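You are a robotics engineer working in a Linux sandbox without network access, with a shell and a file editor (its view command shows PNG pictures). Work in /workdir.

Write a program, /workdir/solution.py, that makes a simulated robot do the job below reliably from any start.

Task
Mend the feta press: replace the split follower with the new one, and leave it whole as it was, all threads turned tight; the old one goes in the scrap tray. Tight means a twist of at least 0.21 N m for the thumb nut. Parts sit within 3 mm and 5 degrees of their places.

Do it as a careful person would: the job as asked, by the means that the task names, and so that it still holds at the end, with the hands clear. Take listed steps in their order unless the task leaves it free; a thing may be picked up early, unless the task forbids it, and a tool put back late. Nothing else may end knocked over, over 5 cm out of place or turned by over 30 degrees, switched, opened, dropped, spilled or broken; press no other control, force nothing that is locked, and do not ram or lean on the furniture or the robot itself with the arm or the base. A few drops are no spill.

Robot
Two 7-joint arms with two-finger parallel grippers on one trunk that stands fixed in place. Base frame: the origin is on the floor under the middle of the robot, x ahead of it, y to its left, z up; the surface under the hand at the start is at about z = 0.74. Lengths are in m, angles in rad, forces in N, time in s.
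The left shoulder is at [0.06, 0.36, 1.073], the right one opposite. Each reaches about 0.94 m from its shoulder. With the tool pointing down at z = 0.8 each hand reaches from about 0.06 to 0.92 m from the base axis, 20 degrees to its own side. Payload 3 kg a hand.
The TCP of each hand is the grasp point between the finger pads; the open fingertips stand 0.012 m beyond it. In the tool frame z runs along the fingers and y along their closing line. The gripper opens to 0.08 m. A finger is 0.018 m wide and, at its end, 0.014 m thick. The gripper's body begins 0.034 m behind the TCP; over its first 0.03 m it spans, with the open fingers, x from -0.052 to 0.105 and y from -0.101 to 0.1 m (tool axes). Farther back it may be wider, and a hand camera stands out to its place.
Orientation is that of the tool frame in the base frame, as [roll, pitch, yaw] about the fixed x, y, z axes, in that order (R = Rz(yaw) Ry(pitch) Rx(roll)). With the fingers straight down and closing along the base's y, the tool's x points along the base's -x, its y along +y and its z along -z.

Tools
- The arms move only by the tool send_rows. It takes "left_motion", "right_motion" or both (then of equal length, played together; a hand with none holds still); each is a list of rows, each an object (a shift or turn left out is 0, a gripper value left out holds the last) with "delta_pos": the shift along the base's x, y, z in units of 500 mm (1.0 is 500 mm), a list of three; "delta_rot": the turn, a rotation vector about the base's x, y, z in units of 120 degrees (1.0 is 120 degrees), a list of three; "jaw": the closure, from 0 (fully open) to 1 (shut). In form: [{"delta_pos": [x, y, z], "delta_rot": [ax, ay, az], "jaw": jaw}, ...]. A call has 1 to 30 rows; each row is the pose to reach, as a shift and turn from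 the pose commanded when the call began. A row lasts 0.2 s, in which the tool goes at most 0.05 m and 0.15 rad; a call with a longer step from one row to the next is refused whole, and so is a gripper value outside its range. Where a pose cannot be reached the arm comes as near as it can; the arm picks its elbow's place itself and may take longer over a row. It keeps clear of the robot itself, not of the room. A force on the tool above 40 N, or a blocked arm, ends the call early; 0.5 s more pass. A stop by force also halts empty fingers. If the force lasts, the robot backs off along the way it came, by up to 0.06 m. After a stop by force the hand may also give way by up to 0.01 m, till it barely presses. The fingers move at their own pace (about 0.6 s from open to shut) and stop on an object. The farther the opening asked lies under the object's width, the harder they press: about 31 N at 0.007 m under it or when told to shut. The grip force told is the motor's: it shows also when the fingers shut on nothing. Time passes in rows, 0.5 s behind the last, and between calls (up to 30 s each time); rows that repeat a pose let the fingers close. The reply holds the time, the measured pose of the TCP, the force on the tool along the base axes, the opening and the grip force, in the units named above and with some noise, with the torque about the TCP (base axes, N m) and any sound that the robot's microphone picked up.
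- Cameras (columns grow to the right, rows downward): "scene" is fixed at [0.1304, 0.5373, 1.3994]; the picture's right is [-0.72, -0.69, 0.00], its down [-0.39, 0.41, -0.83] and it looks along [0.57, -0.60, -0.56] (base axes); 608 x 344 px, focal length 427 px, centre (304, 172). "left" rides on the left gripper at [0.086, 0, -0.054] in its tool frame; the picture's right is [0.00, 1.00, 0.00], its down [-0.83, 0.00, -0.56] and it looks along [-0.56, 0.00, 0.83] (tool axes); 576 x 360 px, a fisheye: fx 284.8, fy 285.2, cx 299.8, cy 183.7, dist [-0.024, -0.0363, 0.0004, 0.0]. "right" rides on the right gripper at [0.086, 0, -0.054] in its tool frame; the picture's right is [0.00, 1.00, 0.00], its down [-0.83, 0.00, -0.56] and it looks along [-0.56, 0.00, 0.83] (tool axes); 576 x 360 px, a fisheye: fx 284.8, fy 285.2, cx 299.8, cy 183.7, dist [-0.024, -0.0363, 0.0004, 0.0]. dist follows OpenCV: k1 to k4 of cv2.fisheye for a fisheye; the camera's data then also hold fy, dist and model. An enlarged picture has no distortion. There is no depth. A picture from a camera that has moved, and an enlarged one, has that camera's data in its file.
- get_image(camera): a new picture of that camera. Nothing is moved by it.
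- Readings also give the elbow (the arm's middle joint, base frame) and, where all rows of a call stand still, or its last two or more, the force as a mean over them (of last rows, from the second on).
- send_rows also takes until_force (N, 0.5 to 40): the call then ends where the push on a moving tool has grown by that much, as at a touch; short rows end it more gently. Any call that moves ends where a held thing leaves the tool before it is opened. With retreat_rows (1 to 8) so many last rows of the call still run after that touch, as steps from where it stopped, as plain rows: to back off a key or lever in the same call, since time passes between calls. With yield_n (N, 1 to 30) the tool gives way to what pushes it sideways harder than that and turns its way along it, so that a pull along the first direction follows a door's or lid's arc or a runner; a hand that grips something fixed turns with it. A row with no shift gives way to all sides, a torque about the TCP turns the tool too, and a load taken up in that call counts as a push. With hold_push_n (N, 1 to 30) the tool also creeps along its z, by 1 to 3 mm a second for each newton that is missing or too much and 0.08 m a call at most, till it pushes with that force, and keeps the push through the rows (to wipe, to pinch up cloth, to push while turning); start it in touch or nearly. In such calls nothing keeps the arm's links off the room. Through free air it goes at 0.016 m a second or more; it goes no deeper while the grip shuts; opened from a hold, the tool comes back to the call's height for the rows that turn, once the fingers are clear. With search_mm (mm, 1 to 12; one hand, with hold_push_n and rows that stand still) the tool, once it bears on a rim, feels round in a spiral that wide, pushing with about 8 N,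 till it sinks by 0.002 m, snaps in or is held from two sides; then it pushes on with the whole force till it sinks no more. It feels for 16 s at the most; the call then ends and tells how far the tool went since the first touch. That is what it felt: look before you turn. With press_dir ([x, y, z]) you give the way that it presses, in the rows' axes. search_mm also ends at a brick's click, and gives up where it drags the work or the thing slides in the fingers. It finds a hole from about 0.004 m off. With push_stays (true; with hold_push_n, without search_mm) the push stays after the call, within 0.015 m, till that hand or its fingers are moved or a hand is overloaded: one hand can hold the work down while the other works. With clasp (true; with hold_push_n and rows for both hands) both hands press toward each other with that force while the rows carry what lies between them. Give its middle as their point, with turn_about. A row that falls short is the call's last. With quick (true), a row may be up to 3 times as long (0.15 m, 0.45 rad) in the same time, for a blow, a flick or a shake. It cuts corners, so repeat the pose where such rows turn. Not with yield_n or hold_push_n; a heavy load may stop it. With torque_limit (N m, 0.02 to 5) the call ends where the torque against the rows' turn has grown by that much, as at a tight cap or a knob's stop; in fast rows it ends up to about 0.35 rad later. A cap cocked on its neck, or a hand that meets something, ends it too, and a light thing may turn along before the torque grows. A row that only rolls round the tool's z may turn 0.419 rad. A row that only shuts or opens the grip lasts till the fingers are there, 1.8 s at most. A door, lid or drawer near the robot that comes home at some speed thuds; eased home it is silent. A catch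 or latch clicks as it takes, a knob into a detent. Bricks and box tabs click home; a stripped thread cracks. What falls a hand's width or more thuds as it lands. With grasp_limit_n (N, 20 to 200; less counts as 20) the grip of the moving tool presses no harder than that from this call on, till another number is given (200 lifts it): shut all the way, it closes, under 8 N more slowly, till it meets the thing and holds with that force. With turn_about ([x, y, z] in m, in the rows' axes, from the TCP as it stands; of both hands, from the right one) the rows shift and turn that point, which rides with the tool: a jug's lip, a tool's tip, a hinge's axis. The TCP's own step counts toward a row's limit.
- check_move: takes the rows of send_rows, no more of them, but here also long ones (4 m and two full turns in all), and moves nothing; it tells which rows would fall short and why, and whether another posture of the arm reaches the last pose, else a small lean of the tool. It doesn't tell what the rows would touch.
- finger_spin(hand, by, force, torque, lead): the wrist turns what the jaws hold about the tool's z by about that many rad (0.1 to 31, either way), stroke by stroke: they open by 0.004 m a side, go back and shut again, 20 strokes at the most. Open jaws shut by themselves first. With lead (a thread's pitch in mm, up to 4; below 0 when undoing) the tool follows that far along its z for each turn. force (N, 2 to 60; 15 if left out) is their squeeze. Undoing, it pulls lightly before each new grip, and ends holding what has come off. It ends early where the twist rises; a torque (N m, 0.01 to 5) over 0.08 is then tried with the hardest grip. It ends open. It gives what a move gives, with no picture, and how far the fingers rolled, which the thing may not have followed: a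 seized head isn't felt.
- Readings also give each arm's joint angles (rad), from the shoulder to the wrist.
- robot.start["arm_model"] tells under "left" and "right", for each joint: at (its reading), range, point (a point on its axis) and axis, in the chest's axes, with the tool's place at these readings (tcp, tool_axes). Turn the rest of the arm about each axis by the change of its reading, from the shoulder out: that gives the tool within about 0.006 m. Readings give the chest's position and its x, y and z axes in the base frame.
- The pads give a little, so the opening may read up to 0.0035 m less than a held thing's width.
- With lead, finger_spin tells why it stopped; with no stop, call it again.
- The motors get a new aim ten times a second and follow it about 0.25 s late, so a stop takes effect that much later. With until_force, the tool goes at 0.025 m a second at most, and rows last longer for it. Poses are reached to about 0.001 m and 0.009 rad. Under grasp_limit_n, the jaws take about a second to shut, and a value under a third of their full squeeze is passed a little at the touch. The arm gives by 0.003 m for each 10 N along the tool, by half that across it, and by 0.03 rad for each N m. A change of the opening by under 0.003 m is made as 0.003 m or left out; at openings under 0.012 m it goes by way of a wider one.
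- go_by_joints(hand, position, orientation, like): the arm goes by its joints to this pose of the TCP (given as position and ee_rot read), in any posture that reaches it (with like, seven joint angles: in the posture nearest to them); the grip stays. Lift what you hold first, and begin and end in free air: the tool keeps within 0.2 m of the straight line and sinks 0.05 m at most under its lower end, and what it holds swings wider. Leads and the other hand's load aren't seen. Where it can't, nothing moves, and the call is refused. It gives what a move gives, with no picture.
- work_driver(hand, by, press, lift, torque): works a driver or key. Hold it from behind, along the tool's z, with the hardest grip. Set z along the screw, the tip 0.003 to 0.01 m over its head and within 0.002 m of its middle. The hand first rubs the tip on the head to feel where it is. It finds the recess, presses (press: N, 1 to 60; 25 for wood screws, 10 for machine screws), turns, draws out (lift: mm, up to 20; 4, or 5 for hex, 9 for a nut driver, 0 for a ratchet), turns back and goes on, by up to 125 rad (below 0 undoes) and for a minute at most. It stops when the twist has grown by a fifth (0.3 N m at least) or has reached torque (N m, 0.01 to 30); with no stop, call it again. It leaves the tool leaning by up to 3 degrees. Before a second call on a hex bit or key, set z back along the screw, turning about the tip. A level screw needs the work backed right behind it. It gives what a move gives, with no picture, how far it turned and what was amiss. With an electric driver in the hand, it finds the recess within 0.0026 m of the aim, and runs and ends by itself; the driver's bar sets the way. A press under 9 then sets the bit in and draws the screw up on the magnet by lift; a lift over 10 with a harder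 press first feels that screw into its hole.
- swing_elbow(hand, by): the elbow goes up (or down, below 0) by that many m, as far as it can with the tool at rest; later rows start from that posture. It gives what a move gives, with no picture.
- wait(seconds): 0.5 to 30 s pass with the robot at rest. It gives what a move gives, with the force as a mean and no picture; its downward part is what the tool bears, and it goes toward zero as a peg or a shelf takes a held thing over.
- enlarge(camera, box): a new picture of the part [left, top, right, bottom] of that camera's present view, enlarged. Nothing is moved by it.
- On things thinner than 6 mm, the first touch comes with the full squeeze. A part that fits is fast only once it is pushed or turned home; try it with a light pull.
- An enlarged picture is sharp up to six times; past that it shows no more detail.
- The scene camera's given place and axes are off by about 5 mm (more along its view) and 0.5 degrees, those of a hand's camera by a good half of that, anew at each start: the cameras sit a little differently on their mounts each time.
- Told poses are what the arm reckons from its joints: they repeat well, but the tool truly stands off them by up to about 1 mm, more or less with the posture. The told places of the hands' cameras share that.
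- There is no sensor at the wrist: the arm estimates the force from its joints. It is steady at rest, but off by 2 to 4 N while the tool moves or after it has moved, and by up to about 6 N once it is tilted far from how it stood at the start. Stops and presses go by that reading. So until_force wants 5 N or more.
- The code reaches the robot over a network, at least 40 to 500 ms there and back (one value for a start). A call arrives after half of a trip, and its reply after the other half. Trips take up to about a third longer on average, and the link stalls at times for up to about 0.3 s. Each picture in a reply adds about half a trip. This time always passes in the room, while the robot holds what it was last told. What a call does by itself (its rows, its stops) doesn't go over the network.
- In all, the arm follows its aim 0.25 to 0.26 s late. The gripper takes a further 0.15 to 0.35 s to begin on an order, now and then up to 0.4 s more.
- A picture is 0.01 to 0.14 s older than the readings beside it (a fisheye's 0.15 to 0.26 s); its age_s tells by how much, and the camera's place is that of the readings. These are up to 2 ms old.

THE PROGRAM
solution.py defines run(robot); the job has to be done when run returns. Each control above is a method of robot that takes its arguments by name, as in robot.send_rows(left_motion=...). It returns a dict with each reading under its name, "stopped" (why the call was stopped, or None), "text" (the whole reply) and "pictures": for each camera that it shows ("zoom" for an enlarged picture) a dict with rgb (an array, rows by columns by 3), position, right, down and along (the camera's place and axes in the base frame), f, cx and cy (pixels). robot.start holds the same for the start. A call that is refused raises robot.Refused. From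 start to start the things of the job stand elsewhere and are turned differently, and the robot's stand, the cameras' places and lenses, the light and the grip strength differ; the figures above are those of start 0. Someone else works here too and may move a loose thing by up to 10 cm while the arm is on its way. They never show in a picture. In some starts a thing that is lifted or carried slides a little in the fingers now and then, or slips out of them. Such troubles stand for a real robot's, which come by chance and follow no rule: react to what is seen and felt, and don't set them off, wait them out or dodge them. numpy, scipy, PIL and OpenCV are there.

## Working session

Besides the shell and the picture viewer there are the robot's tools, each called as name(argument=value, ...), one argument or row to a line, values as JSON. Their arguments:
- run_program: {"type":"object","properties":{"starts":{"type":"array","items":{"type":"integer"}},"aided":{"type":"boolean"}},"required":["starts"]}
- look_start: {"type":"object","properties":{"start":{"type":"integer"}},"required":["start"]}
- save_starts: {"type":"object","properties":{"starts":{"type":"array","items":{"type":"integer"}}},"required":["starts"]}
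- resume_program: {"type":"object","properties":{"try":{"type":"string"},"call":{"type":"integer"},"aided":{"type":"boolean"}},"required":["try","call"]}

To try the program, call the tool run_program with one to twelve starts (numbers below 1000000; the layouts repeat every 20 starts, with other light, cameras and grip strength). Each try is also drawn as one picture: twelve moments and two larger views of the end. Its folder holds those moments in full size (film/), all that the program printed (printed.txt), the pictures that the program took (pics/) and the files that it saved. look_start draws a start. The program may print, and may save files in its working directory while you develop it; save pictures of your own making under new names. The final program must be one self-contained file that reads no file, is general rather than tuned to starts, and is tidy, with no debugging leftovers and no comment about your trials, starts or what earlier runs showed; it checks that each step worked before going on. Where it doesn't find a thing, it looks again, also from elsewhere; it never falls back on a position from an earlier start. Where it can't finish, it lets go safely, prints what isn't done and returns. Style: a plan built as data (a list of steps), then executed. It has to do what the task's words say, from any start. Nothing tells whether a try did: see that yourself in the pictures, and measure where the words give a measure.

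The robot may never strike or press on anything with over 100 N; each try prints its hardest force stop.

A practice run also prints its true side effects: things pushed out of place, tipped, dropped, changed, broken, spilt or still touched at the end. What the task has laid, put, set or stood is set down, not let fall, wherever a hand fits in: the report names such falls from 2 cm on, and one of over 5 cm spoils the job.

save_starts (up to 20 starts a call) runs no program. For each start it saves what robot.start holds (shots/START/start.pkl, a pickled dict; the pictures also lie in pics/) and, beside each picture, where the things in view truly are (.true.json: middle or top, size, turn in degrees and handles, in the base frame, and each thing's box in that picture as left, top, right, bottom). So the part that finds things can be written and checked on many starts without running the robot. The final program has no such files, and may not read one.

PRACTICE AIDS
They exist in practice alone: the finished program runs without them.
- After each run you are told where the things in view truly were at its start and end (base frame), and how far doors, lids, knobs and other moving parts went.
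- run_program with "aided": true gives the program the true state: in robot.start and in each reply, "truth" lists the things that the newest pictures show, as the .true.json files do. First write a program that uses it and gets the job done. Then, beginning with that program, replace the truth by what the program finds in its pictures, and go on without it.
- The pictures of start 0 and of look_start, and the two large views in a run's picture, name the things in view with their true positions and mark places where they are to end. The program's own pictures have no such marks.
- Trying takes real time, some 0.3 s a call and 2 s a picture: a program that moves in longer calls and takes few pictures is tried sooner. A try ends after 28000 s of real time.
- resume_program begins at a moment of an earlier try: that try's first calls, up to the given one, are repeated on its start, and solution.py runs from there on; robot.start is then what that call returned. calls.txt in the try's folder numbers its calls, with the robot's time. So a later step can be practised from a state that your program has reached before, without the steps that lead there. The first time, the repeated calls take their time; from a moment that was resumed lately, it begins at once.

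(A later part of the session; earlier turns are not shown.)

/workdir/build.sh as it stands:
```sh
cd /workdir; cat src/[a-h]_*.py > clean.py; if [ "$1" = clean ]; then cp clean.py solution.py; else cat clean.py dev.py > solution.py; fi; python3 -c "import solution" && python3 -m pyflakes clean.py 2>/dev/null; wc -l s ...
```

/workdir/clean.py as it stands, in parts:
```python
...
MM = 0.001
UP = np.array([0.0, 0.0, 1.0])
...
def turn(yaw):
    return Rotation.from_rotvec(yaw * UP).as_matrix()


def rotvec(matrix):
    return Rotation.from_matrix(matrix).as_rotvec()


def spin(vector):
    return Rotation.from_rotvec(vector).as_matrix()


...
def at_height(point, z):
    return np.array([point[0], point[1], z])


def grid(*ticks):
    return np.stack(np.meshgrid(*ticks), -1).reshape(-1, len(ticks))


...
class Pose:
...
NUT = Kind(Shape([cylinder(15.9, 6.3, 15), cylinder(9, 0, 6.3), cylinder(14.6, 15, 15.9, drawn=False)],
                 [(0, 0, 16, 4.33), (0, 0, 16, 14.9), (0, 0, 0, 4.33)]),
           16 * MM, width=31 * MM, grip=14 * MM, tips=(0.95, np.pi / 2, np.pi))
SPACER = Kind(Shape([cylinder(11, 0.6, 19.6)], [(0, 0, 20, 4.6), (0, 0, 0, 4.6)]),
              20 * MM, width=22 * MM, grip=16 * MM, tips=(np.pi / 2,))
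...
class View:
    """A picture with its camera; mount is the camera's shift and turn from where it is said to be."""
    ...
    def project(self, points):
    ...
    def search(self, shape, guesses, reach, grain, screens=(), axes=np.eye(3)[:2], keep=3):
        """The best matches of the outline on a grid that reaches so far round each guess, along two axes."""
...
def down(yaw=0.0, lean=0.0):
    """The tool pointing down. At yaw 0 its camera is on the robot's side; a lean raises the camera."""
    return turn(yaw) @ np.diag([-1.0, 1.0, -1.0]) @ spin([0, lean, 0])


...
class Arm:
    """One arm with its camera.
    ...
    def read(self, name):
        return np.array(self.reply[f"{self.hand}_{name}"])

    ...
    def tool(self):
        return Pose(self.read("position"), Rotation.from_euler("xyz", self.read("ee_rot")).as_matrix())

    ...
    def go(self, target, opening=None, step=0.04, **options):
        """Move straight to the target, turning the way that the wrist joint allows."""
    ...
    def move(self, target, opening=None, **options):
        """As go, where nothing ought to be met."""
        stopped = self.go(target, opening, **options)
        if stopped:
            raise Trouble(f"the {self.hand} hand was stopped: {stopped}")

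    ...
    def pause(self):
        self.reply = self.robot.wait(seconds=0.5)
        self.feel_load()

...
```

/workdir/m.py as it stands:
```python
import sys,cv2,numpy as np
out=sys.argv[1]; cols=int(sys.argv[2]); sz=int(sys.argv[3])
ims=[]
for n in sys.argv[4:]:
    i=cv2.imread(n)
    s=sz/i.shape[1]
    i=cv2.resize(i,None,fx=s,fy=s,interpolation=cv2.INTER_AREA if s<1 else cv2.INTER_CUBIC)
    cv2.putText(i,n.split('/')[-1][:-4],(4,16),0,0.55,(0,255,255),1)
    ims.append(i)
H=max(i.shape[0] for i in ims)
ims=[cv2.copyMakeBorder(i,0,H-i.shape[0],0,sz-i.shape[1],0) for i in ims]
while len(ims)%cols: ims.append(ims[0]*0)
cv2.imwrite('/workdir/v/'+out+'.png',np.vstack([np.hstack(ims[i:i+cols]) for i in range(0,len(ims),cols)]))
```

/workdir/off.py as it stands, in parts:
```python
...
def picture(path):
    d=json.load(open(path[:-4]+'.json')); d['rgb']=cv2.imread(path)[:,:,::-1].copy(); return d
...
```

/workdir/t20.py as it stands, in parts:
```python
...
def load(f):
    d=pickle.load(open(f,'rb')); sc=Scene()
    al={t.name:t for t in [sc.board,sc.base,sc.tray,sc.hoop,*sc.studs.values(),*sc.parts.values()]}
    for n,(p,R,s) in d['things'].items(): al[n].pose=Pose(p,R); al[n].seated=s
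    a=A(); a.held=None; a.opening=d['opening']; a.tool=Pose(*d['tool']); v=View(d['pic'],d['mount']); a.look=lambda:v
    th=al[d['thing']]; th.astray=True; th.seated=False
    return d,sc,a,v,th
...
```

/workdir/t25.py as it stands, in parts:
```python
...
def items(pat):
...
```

```bash
cd /workdir && cat > e6.py <<'EOF'


def run(robot):
    import pickle
    arm = Arm(robot, "left"); other = Arm(robot, "right")
    other.move(Pose(np.array([0.42, -0.46, 1.05]), down()))
    eye = np.array(robot.start["pictures"]["scene"]["position"])
    p = np.array([0.52, 0.13, 1.0]); out = []
    ray = p + 0.06 * UP - eye; ray /= np.linalg.norm(ray)
    h = np.cross(ray, UP); h /= np.linalg.norm(h); z = -np.cross(h, ray)
    for name, R, o in [("side", np.c_[np.cross(-ray, z), -ray, z], 0.0), ("front", np.c_[-ray, np.cross(z, -ray), z], 0.0), ("front2", np.c_[-ray, np.cross(z, -ray), z], 0.051)]:
        print(name, np.round(R, 2), arm.go(Pose(p, R), o))
        arm.pause()
        pic = robot.enlarge(camera="scene", box=[170, 10, 440, 240])["pictures"]["zoom"]
        out.append((name, pic, arm.tool.p, arm.tool.R, arm.opening))
    pickle.dump(out, open("hand.pkl", "wb"))
    r = robot.check_move(left_motion=[{"delta_pos": [0.2, 0, 0], "delta_rot": [0, 0, 0]}, {"delta_pos": [1.2, 0, 0], "delta_rot": [0, 0, 0]}])
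    print(r)
    r = robot.check_move(left_motion=[{"delta_pos": [0.1, 0, 0], "delta_rot": [0, 0, 0]}])
    print(r)
EOF
cat clean.py e6.py > solution.py
```

```text
(no output)
```

run_program(
  starts=[0],
  aided=true,
)

```text
start 0: the program ran to its end; ended at 17 s after 12 calls; force stops 0; side effects: none; picture: runs/020_start0/film.png
truly, at the start (base frame, m): press base middle [0.636, -0.04, 0.828], turned -100.0 degrees; cheese hoop middle [0.636, -0.04, 0.799], turned -100.0 degrees; new follower middle [0.684, -0.253, 0.794], turned 167.0 degrees; crossbar middle [0.636, -0.04, 0.867], turned -100.0 degrees; nylon spacer middle [0.649, 0.034, 0.885], turned -100.0 degrees; nylon spacer middle [0.624, -0.114, 0.885], turned -100.0 degrees; thumb nut middle [0.649, 0.034, 0.903], turned -100.0 degrees; thumb nut middle [0.624, -0.114, 0.903], turned -100.0 degrees; split follower middle [0.636, -0.04, 0.814], turned -100.0 degrees; feta scrap top [0.687, 0.25, 0.753], turned -90.0 degrees; scrap tray middle [0.687, 0.25, 0.761], turned -90.0 degrees; press board middle [0.648, -0.005, 0.744], turned -90.0 degrees; press leaflet middle [0.901, -0.003, 0.873], turned -89.0 degrees
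truly, at the end (base frame, m): press base middle [0.636, -0.04, 0.828], turned -100.0 degrees; cheese hoop middle [0.636, -0.04, 0.799], turned -100.0 degrees; new follower middle [0.684, -0.253, 0.794], turned 167.0 degrees; crossbar middle [0.636, -0.04, 0.867], turned -100.0 degrees; nylon spacer middle [0.649, 0.034, 0.885], turned -100.0 degrees; nylon spacer middle [0.624, -0.114, 0.885], turned -100.0 degrees; thumb nut middle [0.649, 0.034, 0.903], turned -100.0 degrees; thumb nut middle [0.624, -0.114, 0.903], turned -100.0 degrees; split follower middle [0.636, -0.04, 0.814], turned -100.0 degrees; feta scrap top [0.687, 0.25, 0.753], turned -90.0 degrees; press board middle [0.648, -0.005, 0.744], turned -90.0 degrees; scrap tray middle [0.687, 0.25, 0.761], turned -90.0 degrees; red t-shirt middle [0.718, -0.566, 0.772], its own corners (two of the hem, then the upper outer ends) [[0.639, -0.57, 0.741], [0.711, -0.562, 0.741], [0.767, -0.664, 0.741], [0.663, -0.489, 0.741]], the middle of its top edge [0.802, -0.588, 0.745], 20% lying open; press leaflet middle [0.901, -0.003, 0.873], turned -89.0 degrees
63, -0.489, 0.741]], 'lies_open': 0.2, 'neck': [0.802, -0.588, 0.745]}, {'name': 'press leaflet', 'centre': [0.901, -0.003, 0.873], 'size': [0.42, 0.193, 0.265], 'yaw': -89.0, 'tilt': 0, 'foot_top_z': [0.74, 1.005]}], 'pictures': {}}
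{'stopped': None, 'text': 'every row is in reach', 'every row is in reach': '', 'truth': [{'name': 'press base', 'centre': [0.636, -0.04, 0.828], 'size': [0.2, 0.13, 0.158], 'yaw': -100.0, 'tilt': 0, 'foot_top_z': [0.749, 0.907]}, {'name': 'cheese hoop', 'centre': [0.636, -0.04, 0.799], 'size': [0.096, 0.096, 0.06], 'yaw': -100.0, 'tilt': 0, 'foot_top_z': [0.769, 0.829]}, {'name': 'new follower', 'centre': [0.684, -0.253, 0.794], 'size': [0.087, 0.087, 0.09], 'yaw': 167.0, 'tilt': 0, 'foot_top_z': [0.749, 0.839]}, {'name': 'crossbar', 'centre': [0.636, -0.04, 0.867], 'size': [0.196, 0.032, 0.016], 'yaw': -100.0, 'tilt': 0, 'foot_top_z': [0.859, 0.875]}, {'name': 'nylon spacer', 'centre': [0.649, 0.034, 0.885], 'size': [0.022, 0.022, 0.02], 'yaw': -100.0, 'tilt': 0, 'foot_top_z': [0.875, 0.895]}, {'name': 'nylon spacer', 'centre': [0.624, -0.114, 0.885], 'size': [0.022, 0.022, 0.02], 'yaw': -100.0, 'tilt': 0, 'foot_top_z': [0.875, 0.895]}, {'name': 'thumb nut', 'centre': [0.649, 0.034, 0.903], 'size': [0.032, 0.032, 0.016], 'yaw': -100.0, 'tilt': 0, 'foot_top_z': [0.895, 0.911]}, {'name': 'thumb nut', 'centre': [0.624, -0.114, 0.903], 'size': [0.032, 0.032, 0.016], 'yaw': -100.0, 'tilt': 0, 'foot_top_z': [0.895, 0.911]}, {'name': 'split follower', 'centre': [0.636, -0.04, 0.814], 'size': [0.087, 0.087, 0.09], 'yaw': -100.0, 'tilt': 0, 'foot_top_z': [0.769, 0.859]}, {'name': 'feta scrap', 'top': [0.687, 0.25, 0.753], 'size': [0.132, 0.132], 'yaw': -90.0}, {'name': 'press board', 'centre': [0.648, -0.005, 0.744], 'size': [0.7, 0.26, 0.009], 'yaw': -90.0, 'tilt': 0, 'foot_top_z': [0.74, 0.749]}, {'name': 'scrap tray', 'centre': [0.687, 0.25, 0.761], 'size': [0.14, 0.14, 0.025], 'yaw': -90.0, 'tilt': 0, 'foot_top_z': [0.749, 0.774]}, {'name': 'red t-shirt', 'centre': [0.718,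 -0.566, 0.772], 'corners': [[0.617, -0.515, 0.744], [0.765, -0.683, 0.748], [0.817, -0.61, 0.742], [0.647, -0.466, 0.744]], 'top_z': 0.851, 'own_corners': [[0.639, -0.57, 0.741], [0.711, -0.562, 0.741], [0.767, -0.664, 0.741], [0.663, -0.489, 0.741]], 'lies_open': 0.2, 'neck': [0.802, -0.588, 0.745]}, {'name': 'press leaflet', 'centre': [0.901, -0.003, 0.873], 'size': [0.42, 0.193, 0.265], 'yaw': -89.0, 'tilt': 0, 'foot_top_z': [0.74, 1.005]}], 'pictures': {}}
```

```bash
cd /workdir && sh build.sh clean; cut -c1-330 runs/020_start0/printed.txt | head -20; cat > t29.py <<'EOF'
import pickle,numpy as np,cv2
from clean import *
for name,pic,p,R,o in pickle.load(open('runs/020_start0/hand.pkl','rb')):
    v=View(pic); T=Pose(p,R)
    # rectify on the tool plane
    s=4; us=np.arange(-150,150,1/s*1.0); zs=np.arange(-260,30,1/s*1.0)
    U,Z=np.meshgrid(us,zs)
    P=np.stack([U,0*U,Z],-1) if name=='side' else np.stack([0*U,U,Z],-1)
    px=v.project(T(P.reshape(-1,3)*MM)).reshape(*U.shape,2).astype(np.float32)
    im=cv2.remap(pic['rgb'][:,:,::-1].copy(),px[...,0],px[...,1],cv2.INTER_LINEAR)
    for u in range(-140,150,20):
        cv2.line(im,((u+150)*s,0),((u+150)*s,im.shape[0]),(0,255,0) if u else (0,0,255),1); cv2.putText(im,str(u),((u+150)*s+2,14),0,.5,(0,0,255),1)
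    for z in range(-240,30,20):
        cv2.line(im,(0,(z+260)*s),(im.shape[1],(z+260)*s),(0,255,0) if z else (0,0,255),1); cv2.putText(im,str(z),(2,(z+260)*s-2),0,.5,(0,0,255),1)
    cv2.imwrite(f'v/hand_{name}.png',im)
EOF
python3 t29.py
```

```text
1512 solution.py
side [[-0.72 -0.59 -0.36]
 [-0.69  0.62  0.37]
 [ 0.    0.52 -0.86]] None
front [[-0.59  0.72 -0.36]
 [ 0.62  0.69  0.37]
 [ 0.52 -0.   -0.86]] None
front2 [[-0.59  0.72 -0.36]
 [ 0.62  0.69  0.37]
 [ 0.52 -0.   -0.86]] None
{'stopped': None, 'text': 'left hand would fall short: row 2 (row 2: the arm is stretched; short by 0.414 m and 0.0 rad; no clear posture reaches the last pose from here)', 'left hand would fall short': 'row 2 (row 2: the arm is stretched; short by 0.414 m and 0.0 rad; no clear posture reaches the last pose from here)', 'truth':
{'stopped': None, 'text': 'every row is in reach', 'every row is in reach': '', 'truth': [{'name': 'press base', 'centre': [0.636, -0.04, 0.828], 'size': [0.2, 0.13, 0.158], 'yaw': -100.0, 'tilt': 0, 'foot_top_z': [0.749, 0.907]}, {'name': 'cheese hoop', 'centre': [0.636, -0.04, 0.799], 'size': [0.096, 0.096, 0.06], 'yaw': -100.
```

View /workdir/v/hand_side.png

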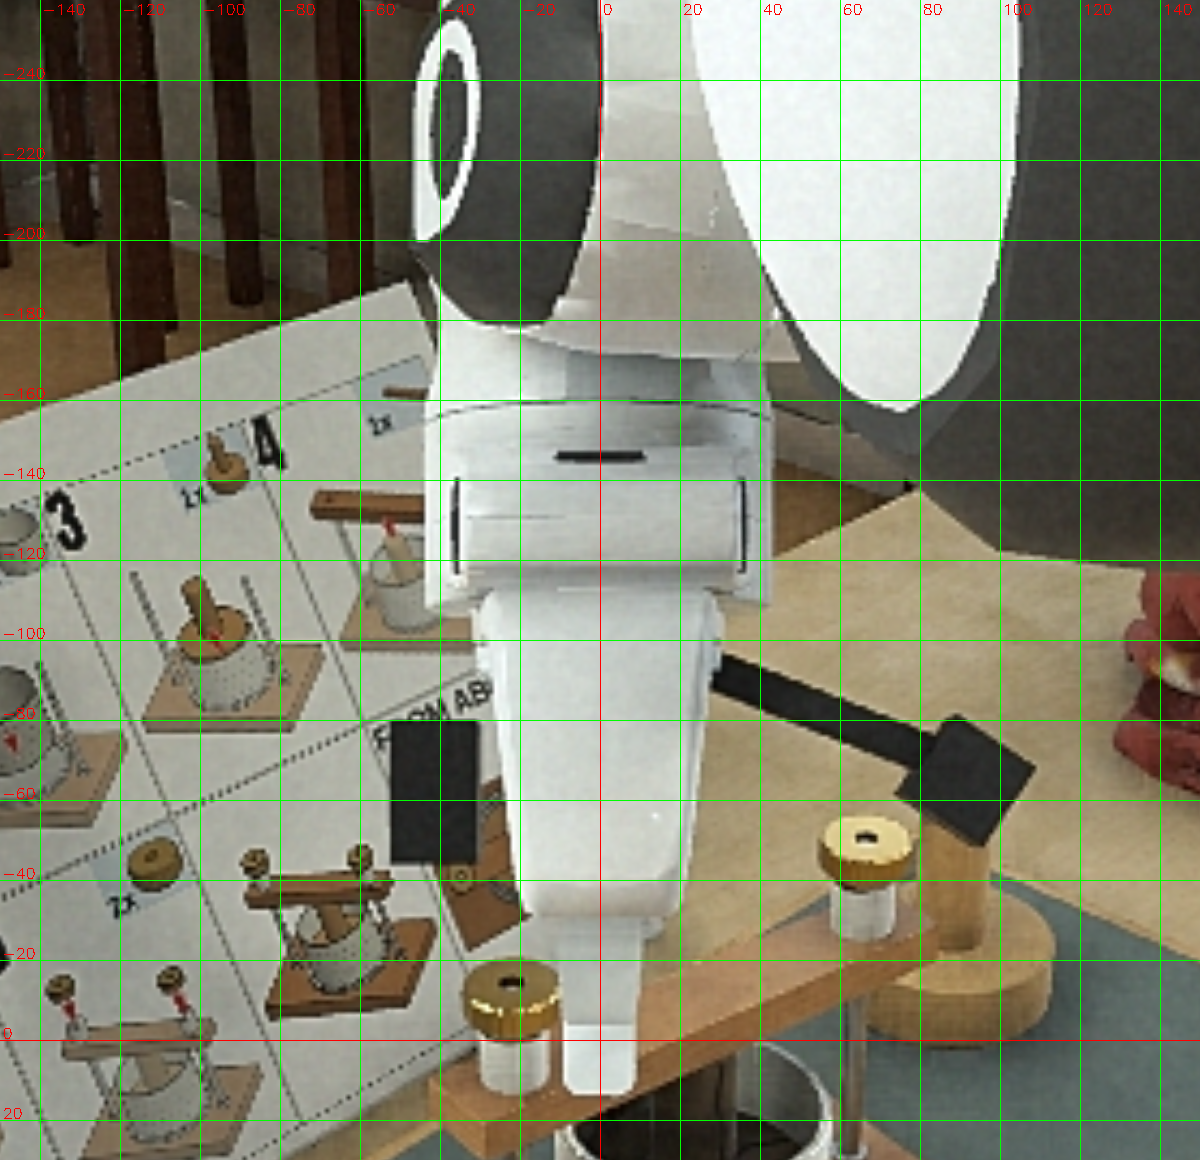

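View /workdir/v/hand_front2.png

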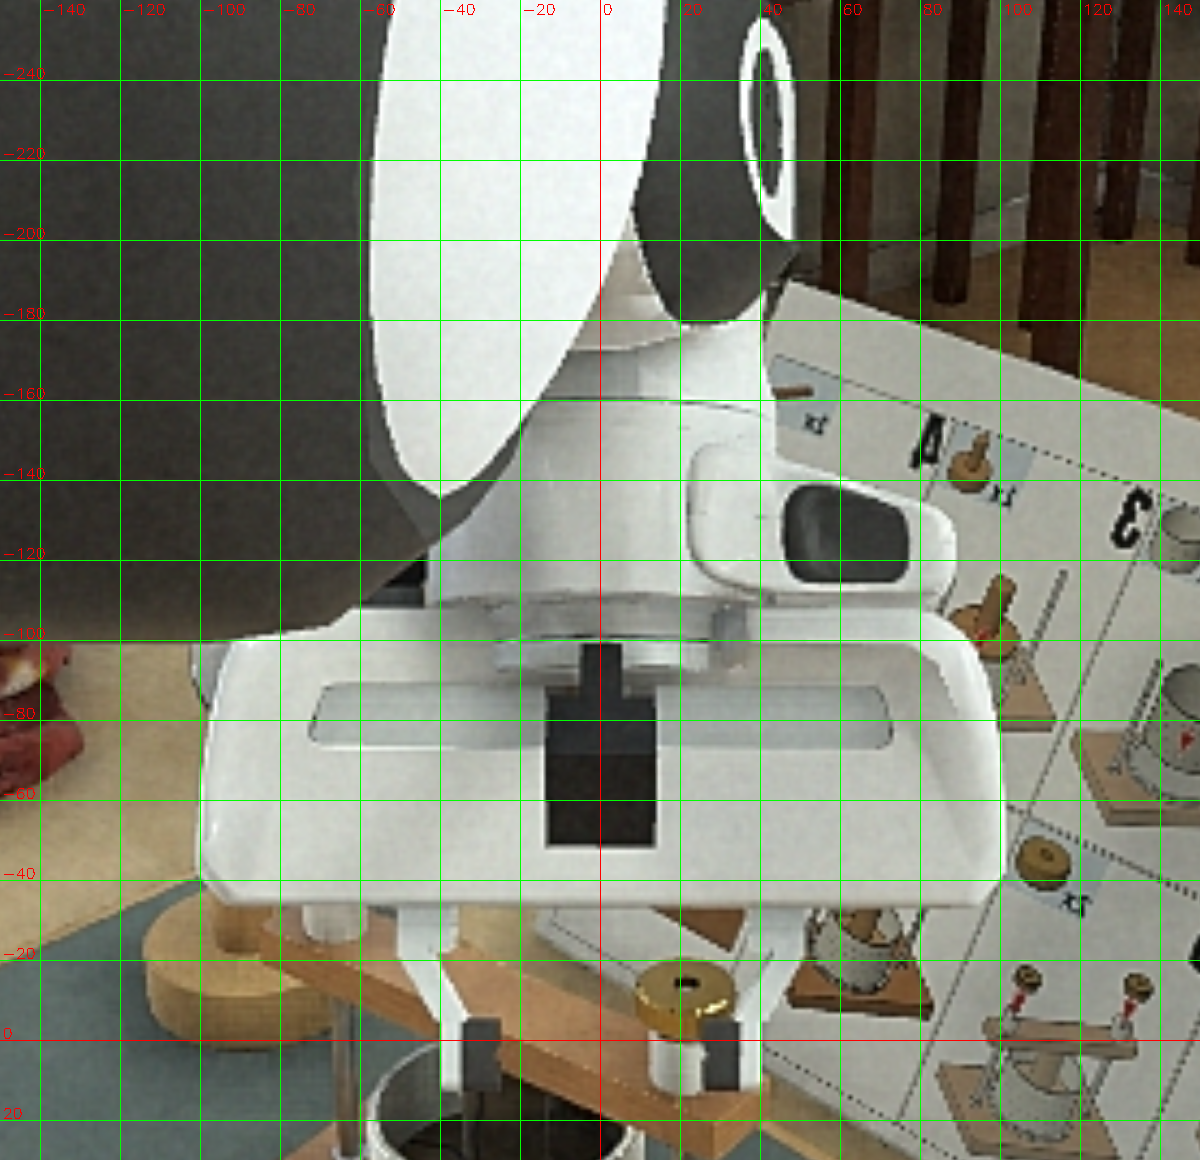

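```bash
cd /workdir && D=runs/019_start132; python3 m.py a 3 520 $D/069_*jpg $D/070_*jpg $D/071_*jpg $D/072_*jpg $D/085_*jpg $D/086_*jpg; grep -h "GAUGE.*spacer" runs/01[6-9]_*/log.txt | grep -v grip | awk '/tilt (8|9)[0-9]\./' | grep TRUE | sed 's/.*GAUGE//' | awk '{print}' | python3 -c "
import sys,re,numpy as np
for l in sys.stdin:
    d=np.array(eval(re.search(r'TRUE d(\[.*?\])',l).group(1))); s=re.search(r'(\d\.\d\d)/(\d\.\d\d) w(\S+)',l)
    if np.linalg.norm(d)<8: print('true',s.group(0),d)
" | sort | head -70
```

```text
true 0.58/0.39 w0.02 [-0.5 -0.  -7.7]
true 0.61/0.44 w0.03 [ 0.1 -0.6 -0.4]
true 0.65/0.43 w0.00 [-1.3 -0.5  0.8]
true 0.67/0.46 w0.00 [-1.7 -0.5  1.2]
true 0.68/0.54 w0.00 [-0.8 -0.5  1.2]
true 0.68/0.55 w0.01 [ 0.1 -0.9 -7.6]
true 0.70/0.44 w0.00 [-1.5 -0.4  1.4]
true 0.70/0.55 w0.01 [-1.9  0.1  1.1]
true 0.70/0.57 w0.00 [-1.8 -0.2  0.8]
true 0.72/0.49 w0.01 [-1.6 -0.6  1.2]
true 0.72/0.53 w0.00 [-0.2 -1.3  0.6]
true 0.73/0.53 w0.05 [-1.5  0.8  0. ]
true 0.73/0.55 w0.01 [-1.6 -0.6  0.8]
true 0.74/0.55 w0.04 [-0.1  0.1  0.6]
true 0.74/0.57 w0.01 [0.1 1.4 0.6]
true 0.74/0.58 w0.00 [-1.9 -0.5  1. ]
true 0.75/0.48 w0.00 [-1.5 -0.8  0.8]
true 0.75/0.57 w0.00 [-1.1 -0.8  1.2]
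true 0.76/0.48 w0.00 [-2.4 -1.   1.7]
true 0.76/0.51 w0.02 [-0.7 -0.3  1.6]
true 0.76/0.55 w0.00 [-1.5 -0.8  1.3]
true 0.77/0.51 w0.03 [-1.3 -0.6  1.6]
true 0.78/0.50 w0.04 [ 0.   0.1 -0.9]
true 0.78/0.57 w0.02 [ 0.1 -0.7 -0.5]
true 0.79/0.53 w0.01 [-1.2 -1.1  1. ]
true 0.80/0.52 w0.00 [-1.4 -0.7  1.3]
true 0.80/0.65 w0.01 [0.1 1.4 0.5]
true 0.80/0.70 w0.09 [1.5 2.3 0.9]
true 0.84/0.53 w0.04 [-0.3  0.2 -0.7]
true 0.85/0.70 w0.02 [-0.1 -0.   1.1]
true 0.86/0.70 w0.01 [-0.6  0.9  0.7]
true 0.88/0.74 w0.03 [-0.6  0.1  1. ]
true 0.90/0.75 w0.03 [-0.4 -0.5  1. ]
true 0.90/0.76 w0.03 [-0.2  0.1  1. ]
true 0.90/0.76 w0.04 [0.7 1.2 0.8]
true 0.90/0.78 w0.04 [0.1 0.9 0.6]
true 0.91/0.77 w0.03 [-0.3 -0.3  1. ]
true 0.91/0.78 w0.03 [-0.6  0.1  1. ]
true 0.91/0.81 w0.09 [1.5 2.8 1.1]
true 0.92/0.74 w0.01 [-0.5  1.   0.9]
true 0.92/0.83 w0.02 [-0.5  0.5 -0.1]
true 0.94/0.85 w0.08 [-0.4  0.4 -0.3]
```

View /workdir/v/a.png

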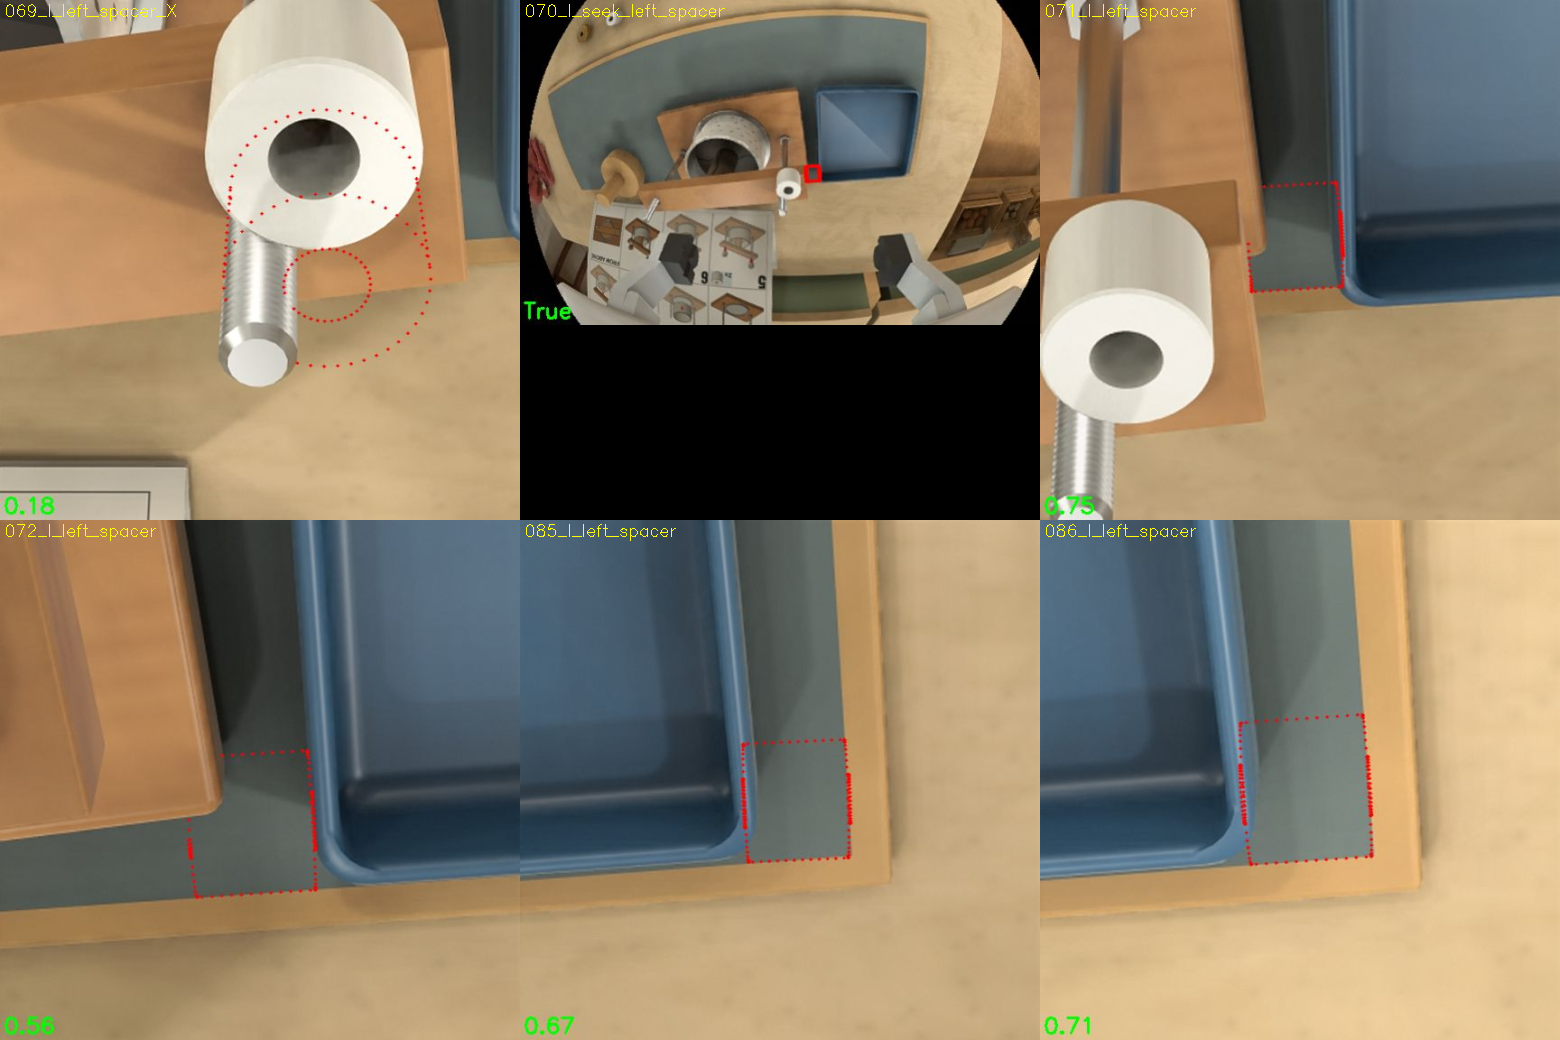

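```bash
cd /workdir && cat t25.py; cat > t30.py <<'EOF'
import glob,re,sys,numpy as np
from t25 import *
EOF
ls runs | wc -l; ls runs/019_start132/pics | head -5; ls runs/019_start132/pics | wc -l
```

```text
import re,glob,ast,json,pickle,sys,numpy as np
from PIL import Image
from clean import *
def items(pat):
    out=[]
    for D in sorted(glob.glob(pat)):
        L=open(D+'/log.txt').read().split('\n'); Z=sorted(glob.glob(D+'/pics/*_zoom.json'),key=lambda f:int(f.split('/')[-1].split('_')[0]))
        G=[l for l in L if ' GAUGE ' in l]
        if len(G)!=len(Z): print('skip',D,len(G),len(Z)); continue
        k=0; mount={}; step=''; base=None
        for l in L:
            if 'STEP' in l: step=l.split('STEP')[1].strip(); base=None
            m=re.search(r'MOUNT (\w+) (\[.*?\])',l)
            if m: mount[m[1][0]]=np.array(ast.literal_eval(m[2]))/1000
            m=re.search(r'BASE (\[.*?\]) yaw (\S+) ?(?:TRUE d(\[.*?\]))?',l)
            if m: base=(np.array(ast.literal_eval(m[1]))/1000,float(m[2]),np.array(ast.literal_eval(m[3]))/1000 if m[3] else None)
            if ' GAUGE ' not in l: continue
            z=Z[k]; k+=1
            m=re.search(r'GAUGE (\d+)_(\w)_(\w+) (OK|FAIL) .*?(\[.*?\]) d (\[.*?\])(?:.*TRUE d(\[.*?\]))?',l)
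            if not m or m[2] not in mount: continue
            p=np.array(ast.literal_eval(m[5]))/1000
            out.append(dict(run=D,n=m[1],hand=m[2],name=m[3],ok=m[4]=='OK',p=p,guess=p-np.array(ast.literal_eval(m[6]))/1000,true=p-np.array(ast.literal_eval(m[7]))/1000 if m[7] else None,step=step,base=base,z=z,mount=mount[m[2]],t=float(l.split()[0])))
    return out
def view(it):
    pic=json.load(open(it['z'])); pic['rgb']=np.array(Image.open(it['z'][:-4]+'png').convert('RGB')); return View(pic,it['mount'])
def fit(v,shape,guess,reach,screens=(),freedom=FLAT):
    grain=min(0.7*shape.step,2*MM)
    likely=v.search(shape,[guess],reach,grain,screens,keep=2)
    return max([v.refine(shape,p,freedom,2*grain,screens) for p in likely],key=Fit.score)
if __name__=='__main__':
    I=[i for i in items('runs/01[78]*') if i['name']=='hoop']
    print(len(I))
    V=[view(i) for i in I]
    for name,sh in [('old',HOOP.shape),('ring',Shape([cylinder(47.9,8,60,wall=3.3)],[(0,0,60,44.6)])),('ring59',Shape([cylinder(47.9,8,59,wall=3.3)],[(0,0,59,44.6)])),('44',Shape([cylinder(47.9,8,60,wall=3.3)],[(0,0,60,44.0)])),('45',Shape([cylinder(47.9,8,60,wall=3.3)],[(0,0,60,45.2)]))]:
        E=[];S=[];E2=[]
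        for i,v in zip(I,V):
            f=fit(v,sh,Pose(i['guess']),0.025); S.append((f.support,f.all_round))
            if i['true'] is not None:
                if i['base'] and 'centre' in i['step']: E.append((f.pose.p-i['true']-i['base'][2])[:2])
                else: E2.append((f.pose.p-i['true'])[:2])
        S=np.array(S); print(name,'support',S.mean(0).round(2),S.min(0).round(2),'rel err',(np.mean(E,0)*1000).round(2),(np.std(E,0)*1000).round(2),len(E),'abs',(np.median(E2,0)*1000).round(2),len(E2))
108
000_left.json
000_left.png
000_right.json
000_right.png
000_scene.json
582
```

```bash
cd /workdir && cat > t30.py <<'EOF'
import glob,re,sys,json,ast,numpy as np,cv2
from PIL import Image
from clean import *
def colour(v,shape,pose):
    solid=shape.solids[0]; across=np.linspace(-0.6,0.6,5)*np.min(solid.half)
    px=v.project(pose(grid(across,across,np.linspace(solid.z0,solid.z1,5)[1:-1])))
    c=cv2.remap(v.picture['rgb'],px[None].astype(np.float32),None,cv2.INTER_NEAREST)[0]+1.0
    return np.median(c.mean(1))
for D in sorted(glob.glob('runs/01[6-9]_*')):
    L=open(D+'/log.txt').read().split('\n'); Z=sorted(glob.glob(D+'/pics/*_zoom.json'),key=lambda f:int(f.split('/')[-1].split('_')[0]))
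    G=[l for l in L if ' GAUGE ' in l]
    if len(G)!=len(Z) or not any('slipped' in l and ('spacer' in l or 'nut' in l) for l in L): continue
    mount={}; k=0; step=''; out={}
    for l in L:
        if 'STEP' in l: step=l.split('STEP')[1].split()[0]
        m=re.search(r'MOUNT (\w+) (\[.*?\])',l)
        if m: mount[m[1][0]]=np.array(ast.literal_eval(m[2]))/1000
        if ' GAUGE ' not in l: continue
        z=Z[k]; k+=1
        m=re.search(r'GAUGE (\d+)_(\w)_(\w+) OK (\S+)/(\S+) .*?(\[.*?\]) d (\[.*?\]) yaw (\S+) tilt (\S+).*TRUE d(\[.*?\])',l)
        if not m or m[2] not in mount or m[3].split('_')[-1] not in('spacer','nut'): continue
        kind=SPACER if 'spacer' in m[3] else NUT
        if kind is NUT and step!='recover' and k%7: continue
        pose=Pose(np.array(ast.literal_eval(m[6]))/1000,turn(np.radians(float(m[8])))@spin([0,np.radians(float(m[9])),0]))
        if float(m[9])>90 : pose=Pose(pose.p,turn(np.radians(float(m[8]))+np.pi)@spin([0,np.radians(float(m[9])),0]))
        pic=json.load(open(z)); pic['rgb']=np.array(Image.open(z[:-4]+'png').convert('RGB')); v=View(pic,mount[m[2]])
        good=np.linalg.norm(ast.literal_eval(m[10]))<20
        if not good and float(m[5])<.28: continue
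        out.setdefault((m[3].split('_')[-1],'ref' if step!='recover' else 'true' if good else 'FALSE'),[]).append(int(colour(v,kind.shape,pose)))
    print(D[5:],'; '.join('%s %s %d/%d/%d'%(*k,min(x),np.median(x),max(x)) for k,x in sorted(out.items())),flush=True)
EOF
python3 t30.py
```

```text
016_start100 nut ref 72/86/127; nut true 86/112/134; spacer ref 153/194/252; spacer true 149/212/254
016_start102 nut ref 64/84/154; nut true 59/101/176; spacer ref 154/172/193
016_start105 nut ref 46/79/192; nut true 76/95/172; spacer ref 104/133/150; spacer true 115/141/246
016_start106 nut ref 92/97/112; nut true 73/118/137; spacer ref 142/167/210
016_start107 nut ref 50/67/156; spacer ref 132/165/205; spacer true 140/185/249
016_start108 nut ref 59/83/161; spacer ref 142/168/202; spacer true 168/212/253
017_start110 nut ref 56/66/194; nut true 55/75/207; spacer ref 121/156/199; spacer true 174/174/174
017_start112 nut ref 56/80/131; spacer ref 98/125/179; spacer true 97/169/203
017_start113 nut ref 64/138/155; spacer FALSE 139/139/139; spacer ref 129/157/170; spacer true 110/235/253
017_start114 nut ref 56/67/127; nut true 76/100/120; spacer FALSE 40/144/194; spacer ref 151/165/217; spacer true 144/202/223
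017_start115 nut ref 59/77/138; nut true 60/85/222; spacer ref 139/160/199; spacer true 74/181/234
017_start116 nut ref 51/93/181; nut true 54/88/184; spacer ref 114/134/167; spacer true 115/154/238
017_start117 nut ref 69/99/152; nut true 68/124/198; spacer ref 167/199/227
017_start118 nut ref 69/106/170; nut true 68/112/222; spacer ref 154/188/217; spacer true 145/220/252
017_start119 nut ref 73/95/168; nut true 68/103/200; spacer ref 142/153/170
017_start120 nut ref 62/82/200; nut true 61/85/233; spacer ref 111/150/173; spacer true 88/226/249
017_start121 nut ref 92/153/210; spacer ref 162/210/252; spacer true 173/199/253
018_start47 
019_start122 nut ref 58/97/215; nut true 76/117/140; spacer ref 119/151/210; spacer true 137/162/230
019_start123 nut ref 62/83/104; nut true 63/90/176; spacer ref 157/169/170; spacer true 249/255/256
019_start124 nut ref 58/108/198; nut true 55/80/192; spacer ref 146/211/254; spacer true 156/171/213
019_start125 nut ref 52/85/243; nut true 34/68/143; spacer ref 117/133/160; spacer true 121/140/164
019_start126 nut ref 73/94/116; nut true 169/184/240
019_start127 nut ref 63/77/101; nut true 61/172/194
019_start128 nut ref 46/68/166; nut true 41/83/208; spacer ref 119/140/174
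019_start129 nut ref 53/77/223; nut true 53/84/202; spacer ref 96/147/184; spacer true 121/150/214
019_start130 nut ref 77/96/230; spacer ref 158/189/224; spacer true 152/189/209
019_start131 nut ref 63/67/127; nut true 92/138/186
019_start132 nut ref 81/130/223; spacer FALSE 91/113/130; spacer ref 146/170/189
```

```bash
cd /workdir && cat > e6.py <<'EOF'


def run(robot):
    import pickle
    arm = Arm(robot, "left"); other = Arm(robot, "right")
    other.move(Pose(np.array([0.42, -0.46, 1.05]), down()))
    eye = np.array(robot.start["pictures"]["scene"]["position"])
    p = np.array([0.52, 0.13, 1.0]); out = []
    ray = p + 0.06 * UP - eye; ray /= np.linalg.norm(ray)
    h = np.cross(ray, UP); h /= np.linalg.norm(h); z = -np.cross(h, ray)
    arm.go(Pose(p, down(-2.0)))
    for name, R, o in [("back", np.c_[ray, np.cross(z, ray), z], 0.051)]:
        print(name, np.round(R, 2), arm.go(Pose(p, R), o))
        arm.pause()
        pic = robot.enlarge(camera="scene", box=[170, 10, 440, 240])["pictures"]["zoom"]
        out.append((name, pic, arm.tool.p, arm.tool.R, arm.opening))
    pickle.dump(out, open("hand.pkl", "wb"))
    arm.go(Pose(p, down(-2.0))); arm.go(Pose(np.array([0.42, 0.46, 1.05]), down()))
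    for a in (arm, other):
        for x, y in [(0.5, 0.05), (0.62, 0.15), (0.7, 0.0), (0.6, -0.15)]:
            print(a.hand, x, a.side * y)
            for lean in (-0.45, 0.0, 0.25, 0.5, 0.8, 1.1):
                line = ""
                for yaw in np.arange(-4.4, 1.9, 0.3):
                    rows, start = [], a.aim
                    T = Pose(np.array([x, a.side * y, 0.77]), down(a.side * yaw, lean))
                    for s in (0.25, 0.5, 0.75, 1.0):
                        R = down(a.side * yaw * s, lean * s)
                        rows.append((start.p + s * (at_height(T.p, 0.955) - start.p), R))
                    rows.append((T.p, T.R))
                    r = robot.check_move(**{a.hand + "_motion": [{"delta_pos": ((q - start.p) / 0.5).tolist(), "delta_rot": (rotvec(R @ start.R.T) / np.radians(120)).tolist()} for q, R in rows]})
                    line += "o" if "every row" in r["text"] else "."
                print("  %5.2f" % lean, line)
        if a is arm: pass
EOF
cat clean.py e6.py > solution.py
```

```text
(no output)
```

run_program(
  starts=[0],
  aided=true,
)

```text
start 0: the program ran to its end; ended at 227 s after 1063 calls; force stops 0; side effects: none; picture: runs/021_start0/film.png
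truly, at the start (base frame, m): press base middle [0.636, -0.04, 0.828], turned -100.0 degrees; cheese hoop middle [0.636, -0.04, 0.799], turned -100.0 degrees; new follower middle [0.684, -0.253, 0.794], turned 167.0 degrees; crossbar middle [0.636, -0.04, 0.867], turned -100.0 degrees; nylon spacer middle [0.649, 0.034, 0.885], turned -100.0 degrees; nylon spacer middle [0.624, -0.114, 0.885], turned -100.0 degrees; thumb nut middle [0.649, 0.034, 0.903], turned -100.0 degrees; thumb nut middle [0.624, -0.114, 0.903], turned -100.0 degrees; split follower middle [0.636, -0.04, 0.814], turned -100.0 degrees; feta scrap top [0.687, 0.25, 0.753], turned -90.0 degrees; scrap tray middle [0.687, 0.25, 0.761], turned -90.0 degrees; press board middle [0.648, -0.005, 0.744], turned -90.0 degrees; press leaflet middle [0.901, -0.003, 0.873], turned -89.0 degrees
truly, at the end (base frame, m): press base middle [0.636, -0.04, 0.828], turned -100.0 degrees; cheese hoop middle [0.636, -0.04, 0.799], turned -100.0 degrees; new follower middle [0.684, -0.253, 0.794], turned 167.0 degrees; crossbar middle [0.636, -0.04, 0.867], turned -100.0 degrees; nylon spacer middle [0.649, 0.034, 0.885], turned -100.0 degrees; nylon spacer middle [0.624, -0.114, 0.885], turned -100.0 degrees; thumb nut middle [0.649, 0.034, 0.903], turned -100.0 degrees; thumb nut middle [0.624, -0.114, 0.903], turned -100.0 degrees; split follower middle [0.636, -0.04, 0.814], turned -100.0 degrees; feta scrap top [0.687, 0.25, 0.753], turned -90.0 degrees; red t-shirt middle [0.718, -0.566, 0.772], its own corners (two of the hem, then the upper outer ends) [[0.639, -0.57, 0.741], [0.711, -0.562, 0.741], [0.767, -0.664, 0.741], [0.663, -0.489, 0.741]], the middle of its top edge [0.802, -0.588, 0.745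], 20% lying open; scrap tray middle [0.687, 0.25, 0.761], turned -90.0 degrees
back [[ 0.59 -0.72 -0.36]
 [-0.62 -0.69  0.37]
 [-0.52  0.   -0.86]] None
left 0.5 0.05
  -0.45 .....ooooooooooooooooo
   0.00 .o...ooooooooooooooooo
   0.25 .o...ooooooooooooooooo
   0.50 .oo..ooooooooooooooooo
   0.80 .ooooooooooooooooooooo
   1.10 oo...ooooooooooooooooo
left 0.62 0.15
  -0.45 .o...ooooooooooooooooo
   0.00 .o...ooooooooooooooooo
   0.25 .oo..ooooooooooooooooo
   0.50 .oo..ooooooooooooooooo
   0.80 .ooooooooooooooooooooo
   1.10 ooo..ooooooo....oooooo
left 0.7 0.0
  -0.45 ......ooooooooooooooo.
   0.00 .....ooooooooooooooooo
   0.25 .o...ooooooooooooooooo
   0.50 .o...ooooo......oooooo
   0.80 .oo..oooo.........oooo
   1.10 ooo.ooooo.........oooo
left 0.6 -0.15
  -0.45 .....ooooooooooooooo..
   0.00 .....oooooooooooooooo.
   0.25 .....ooooooooooooooooo
   0.50 .....oooo.......oooooo
   0.80 .oo..ooo.........ooooo
   1.10 oo.o.ooo..........oooo
right 0.5 -0.05
  -0.45 .....ooooooooooooooooo
   0.00 .o...ooooooooooooooooo
   0.25 .o...ooooooooooooooooo
   0.50 .oo..ooooooooooooooooo
   0.80 .ooooooooooooooooooooo
   1.10 oo...ooooooooooooooooo
right 0.62 -0.15
  -0.45 .o...ooooooooooooooooo
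   0.00 .o...ooooooooooooooooo
   0.25 .oo..ooooooooooooooooo
   0.50 .oo..ooooooooooooooooo
   0.80 .ooooooooooooooooooooo
   1.10 ooo..ooooooo....oooooo
right 0.7 -0.0
  -0.45 ......ooooooooooooooo.
   0.00 .....ooooooooooooooooo
   0.25 .o...ooooooooooooooooo
   0.50 .o...ooooo......oooooo
   0.80 .oo..oooo.........oooo
   1.10 ooo.ooooo.........oooo
right 0.6 0.15
  -0.45 .....ooooooooooooooo..
   0.00 .....oooooooooooooooo.
   0.25 .....ooooooooooooooooo
   0.50 .....oooo.......oooooo
   0.80 .oo..ooo.........ooooo
   1.10 oo.o.ooo..........oooo
```

```bash
cd /workdir && sh build.sh clean; sed -i 's/020_start0/021_start0/' t29.py && python3 t29.py && python3 -c "
import cv2; im=cv2.imread('v/hand_back.png'); cv2.imwrite('v/hand_back.png',im[400:,100:1100])"
```

```text
1512 solution.py
```

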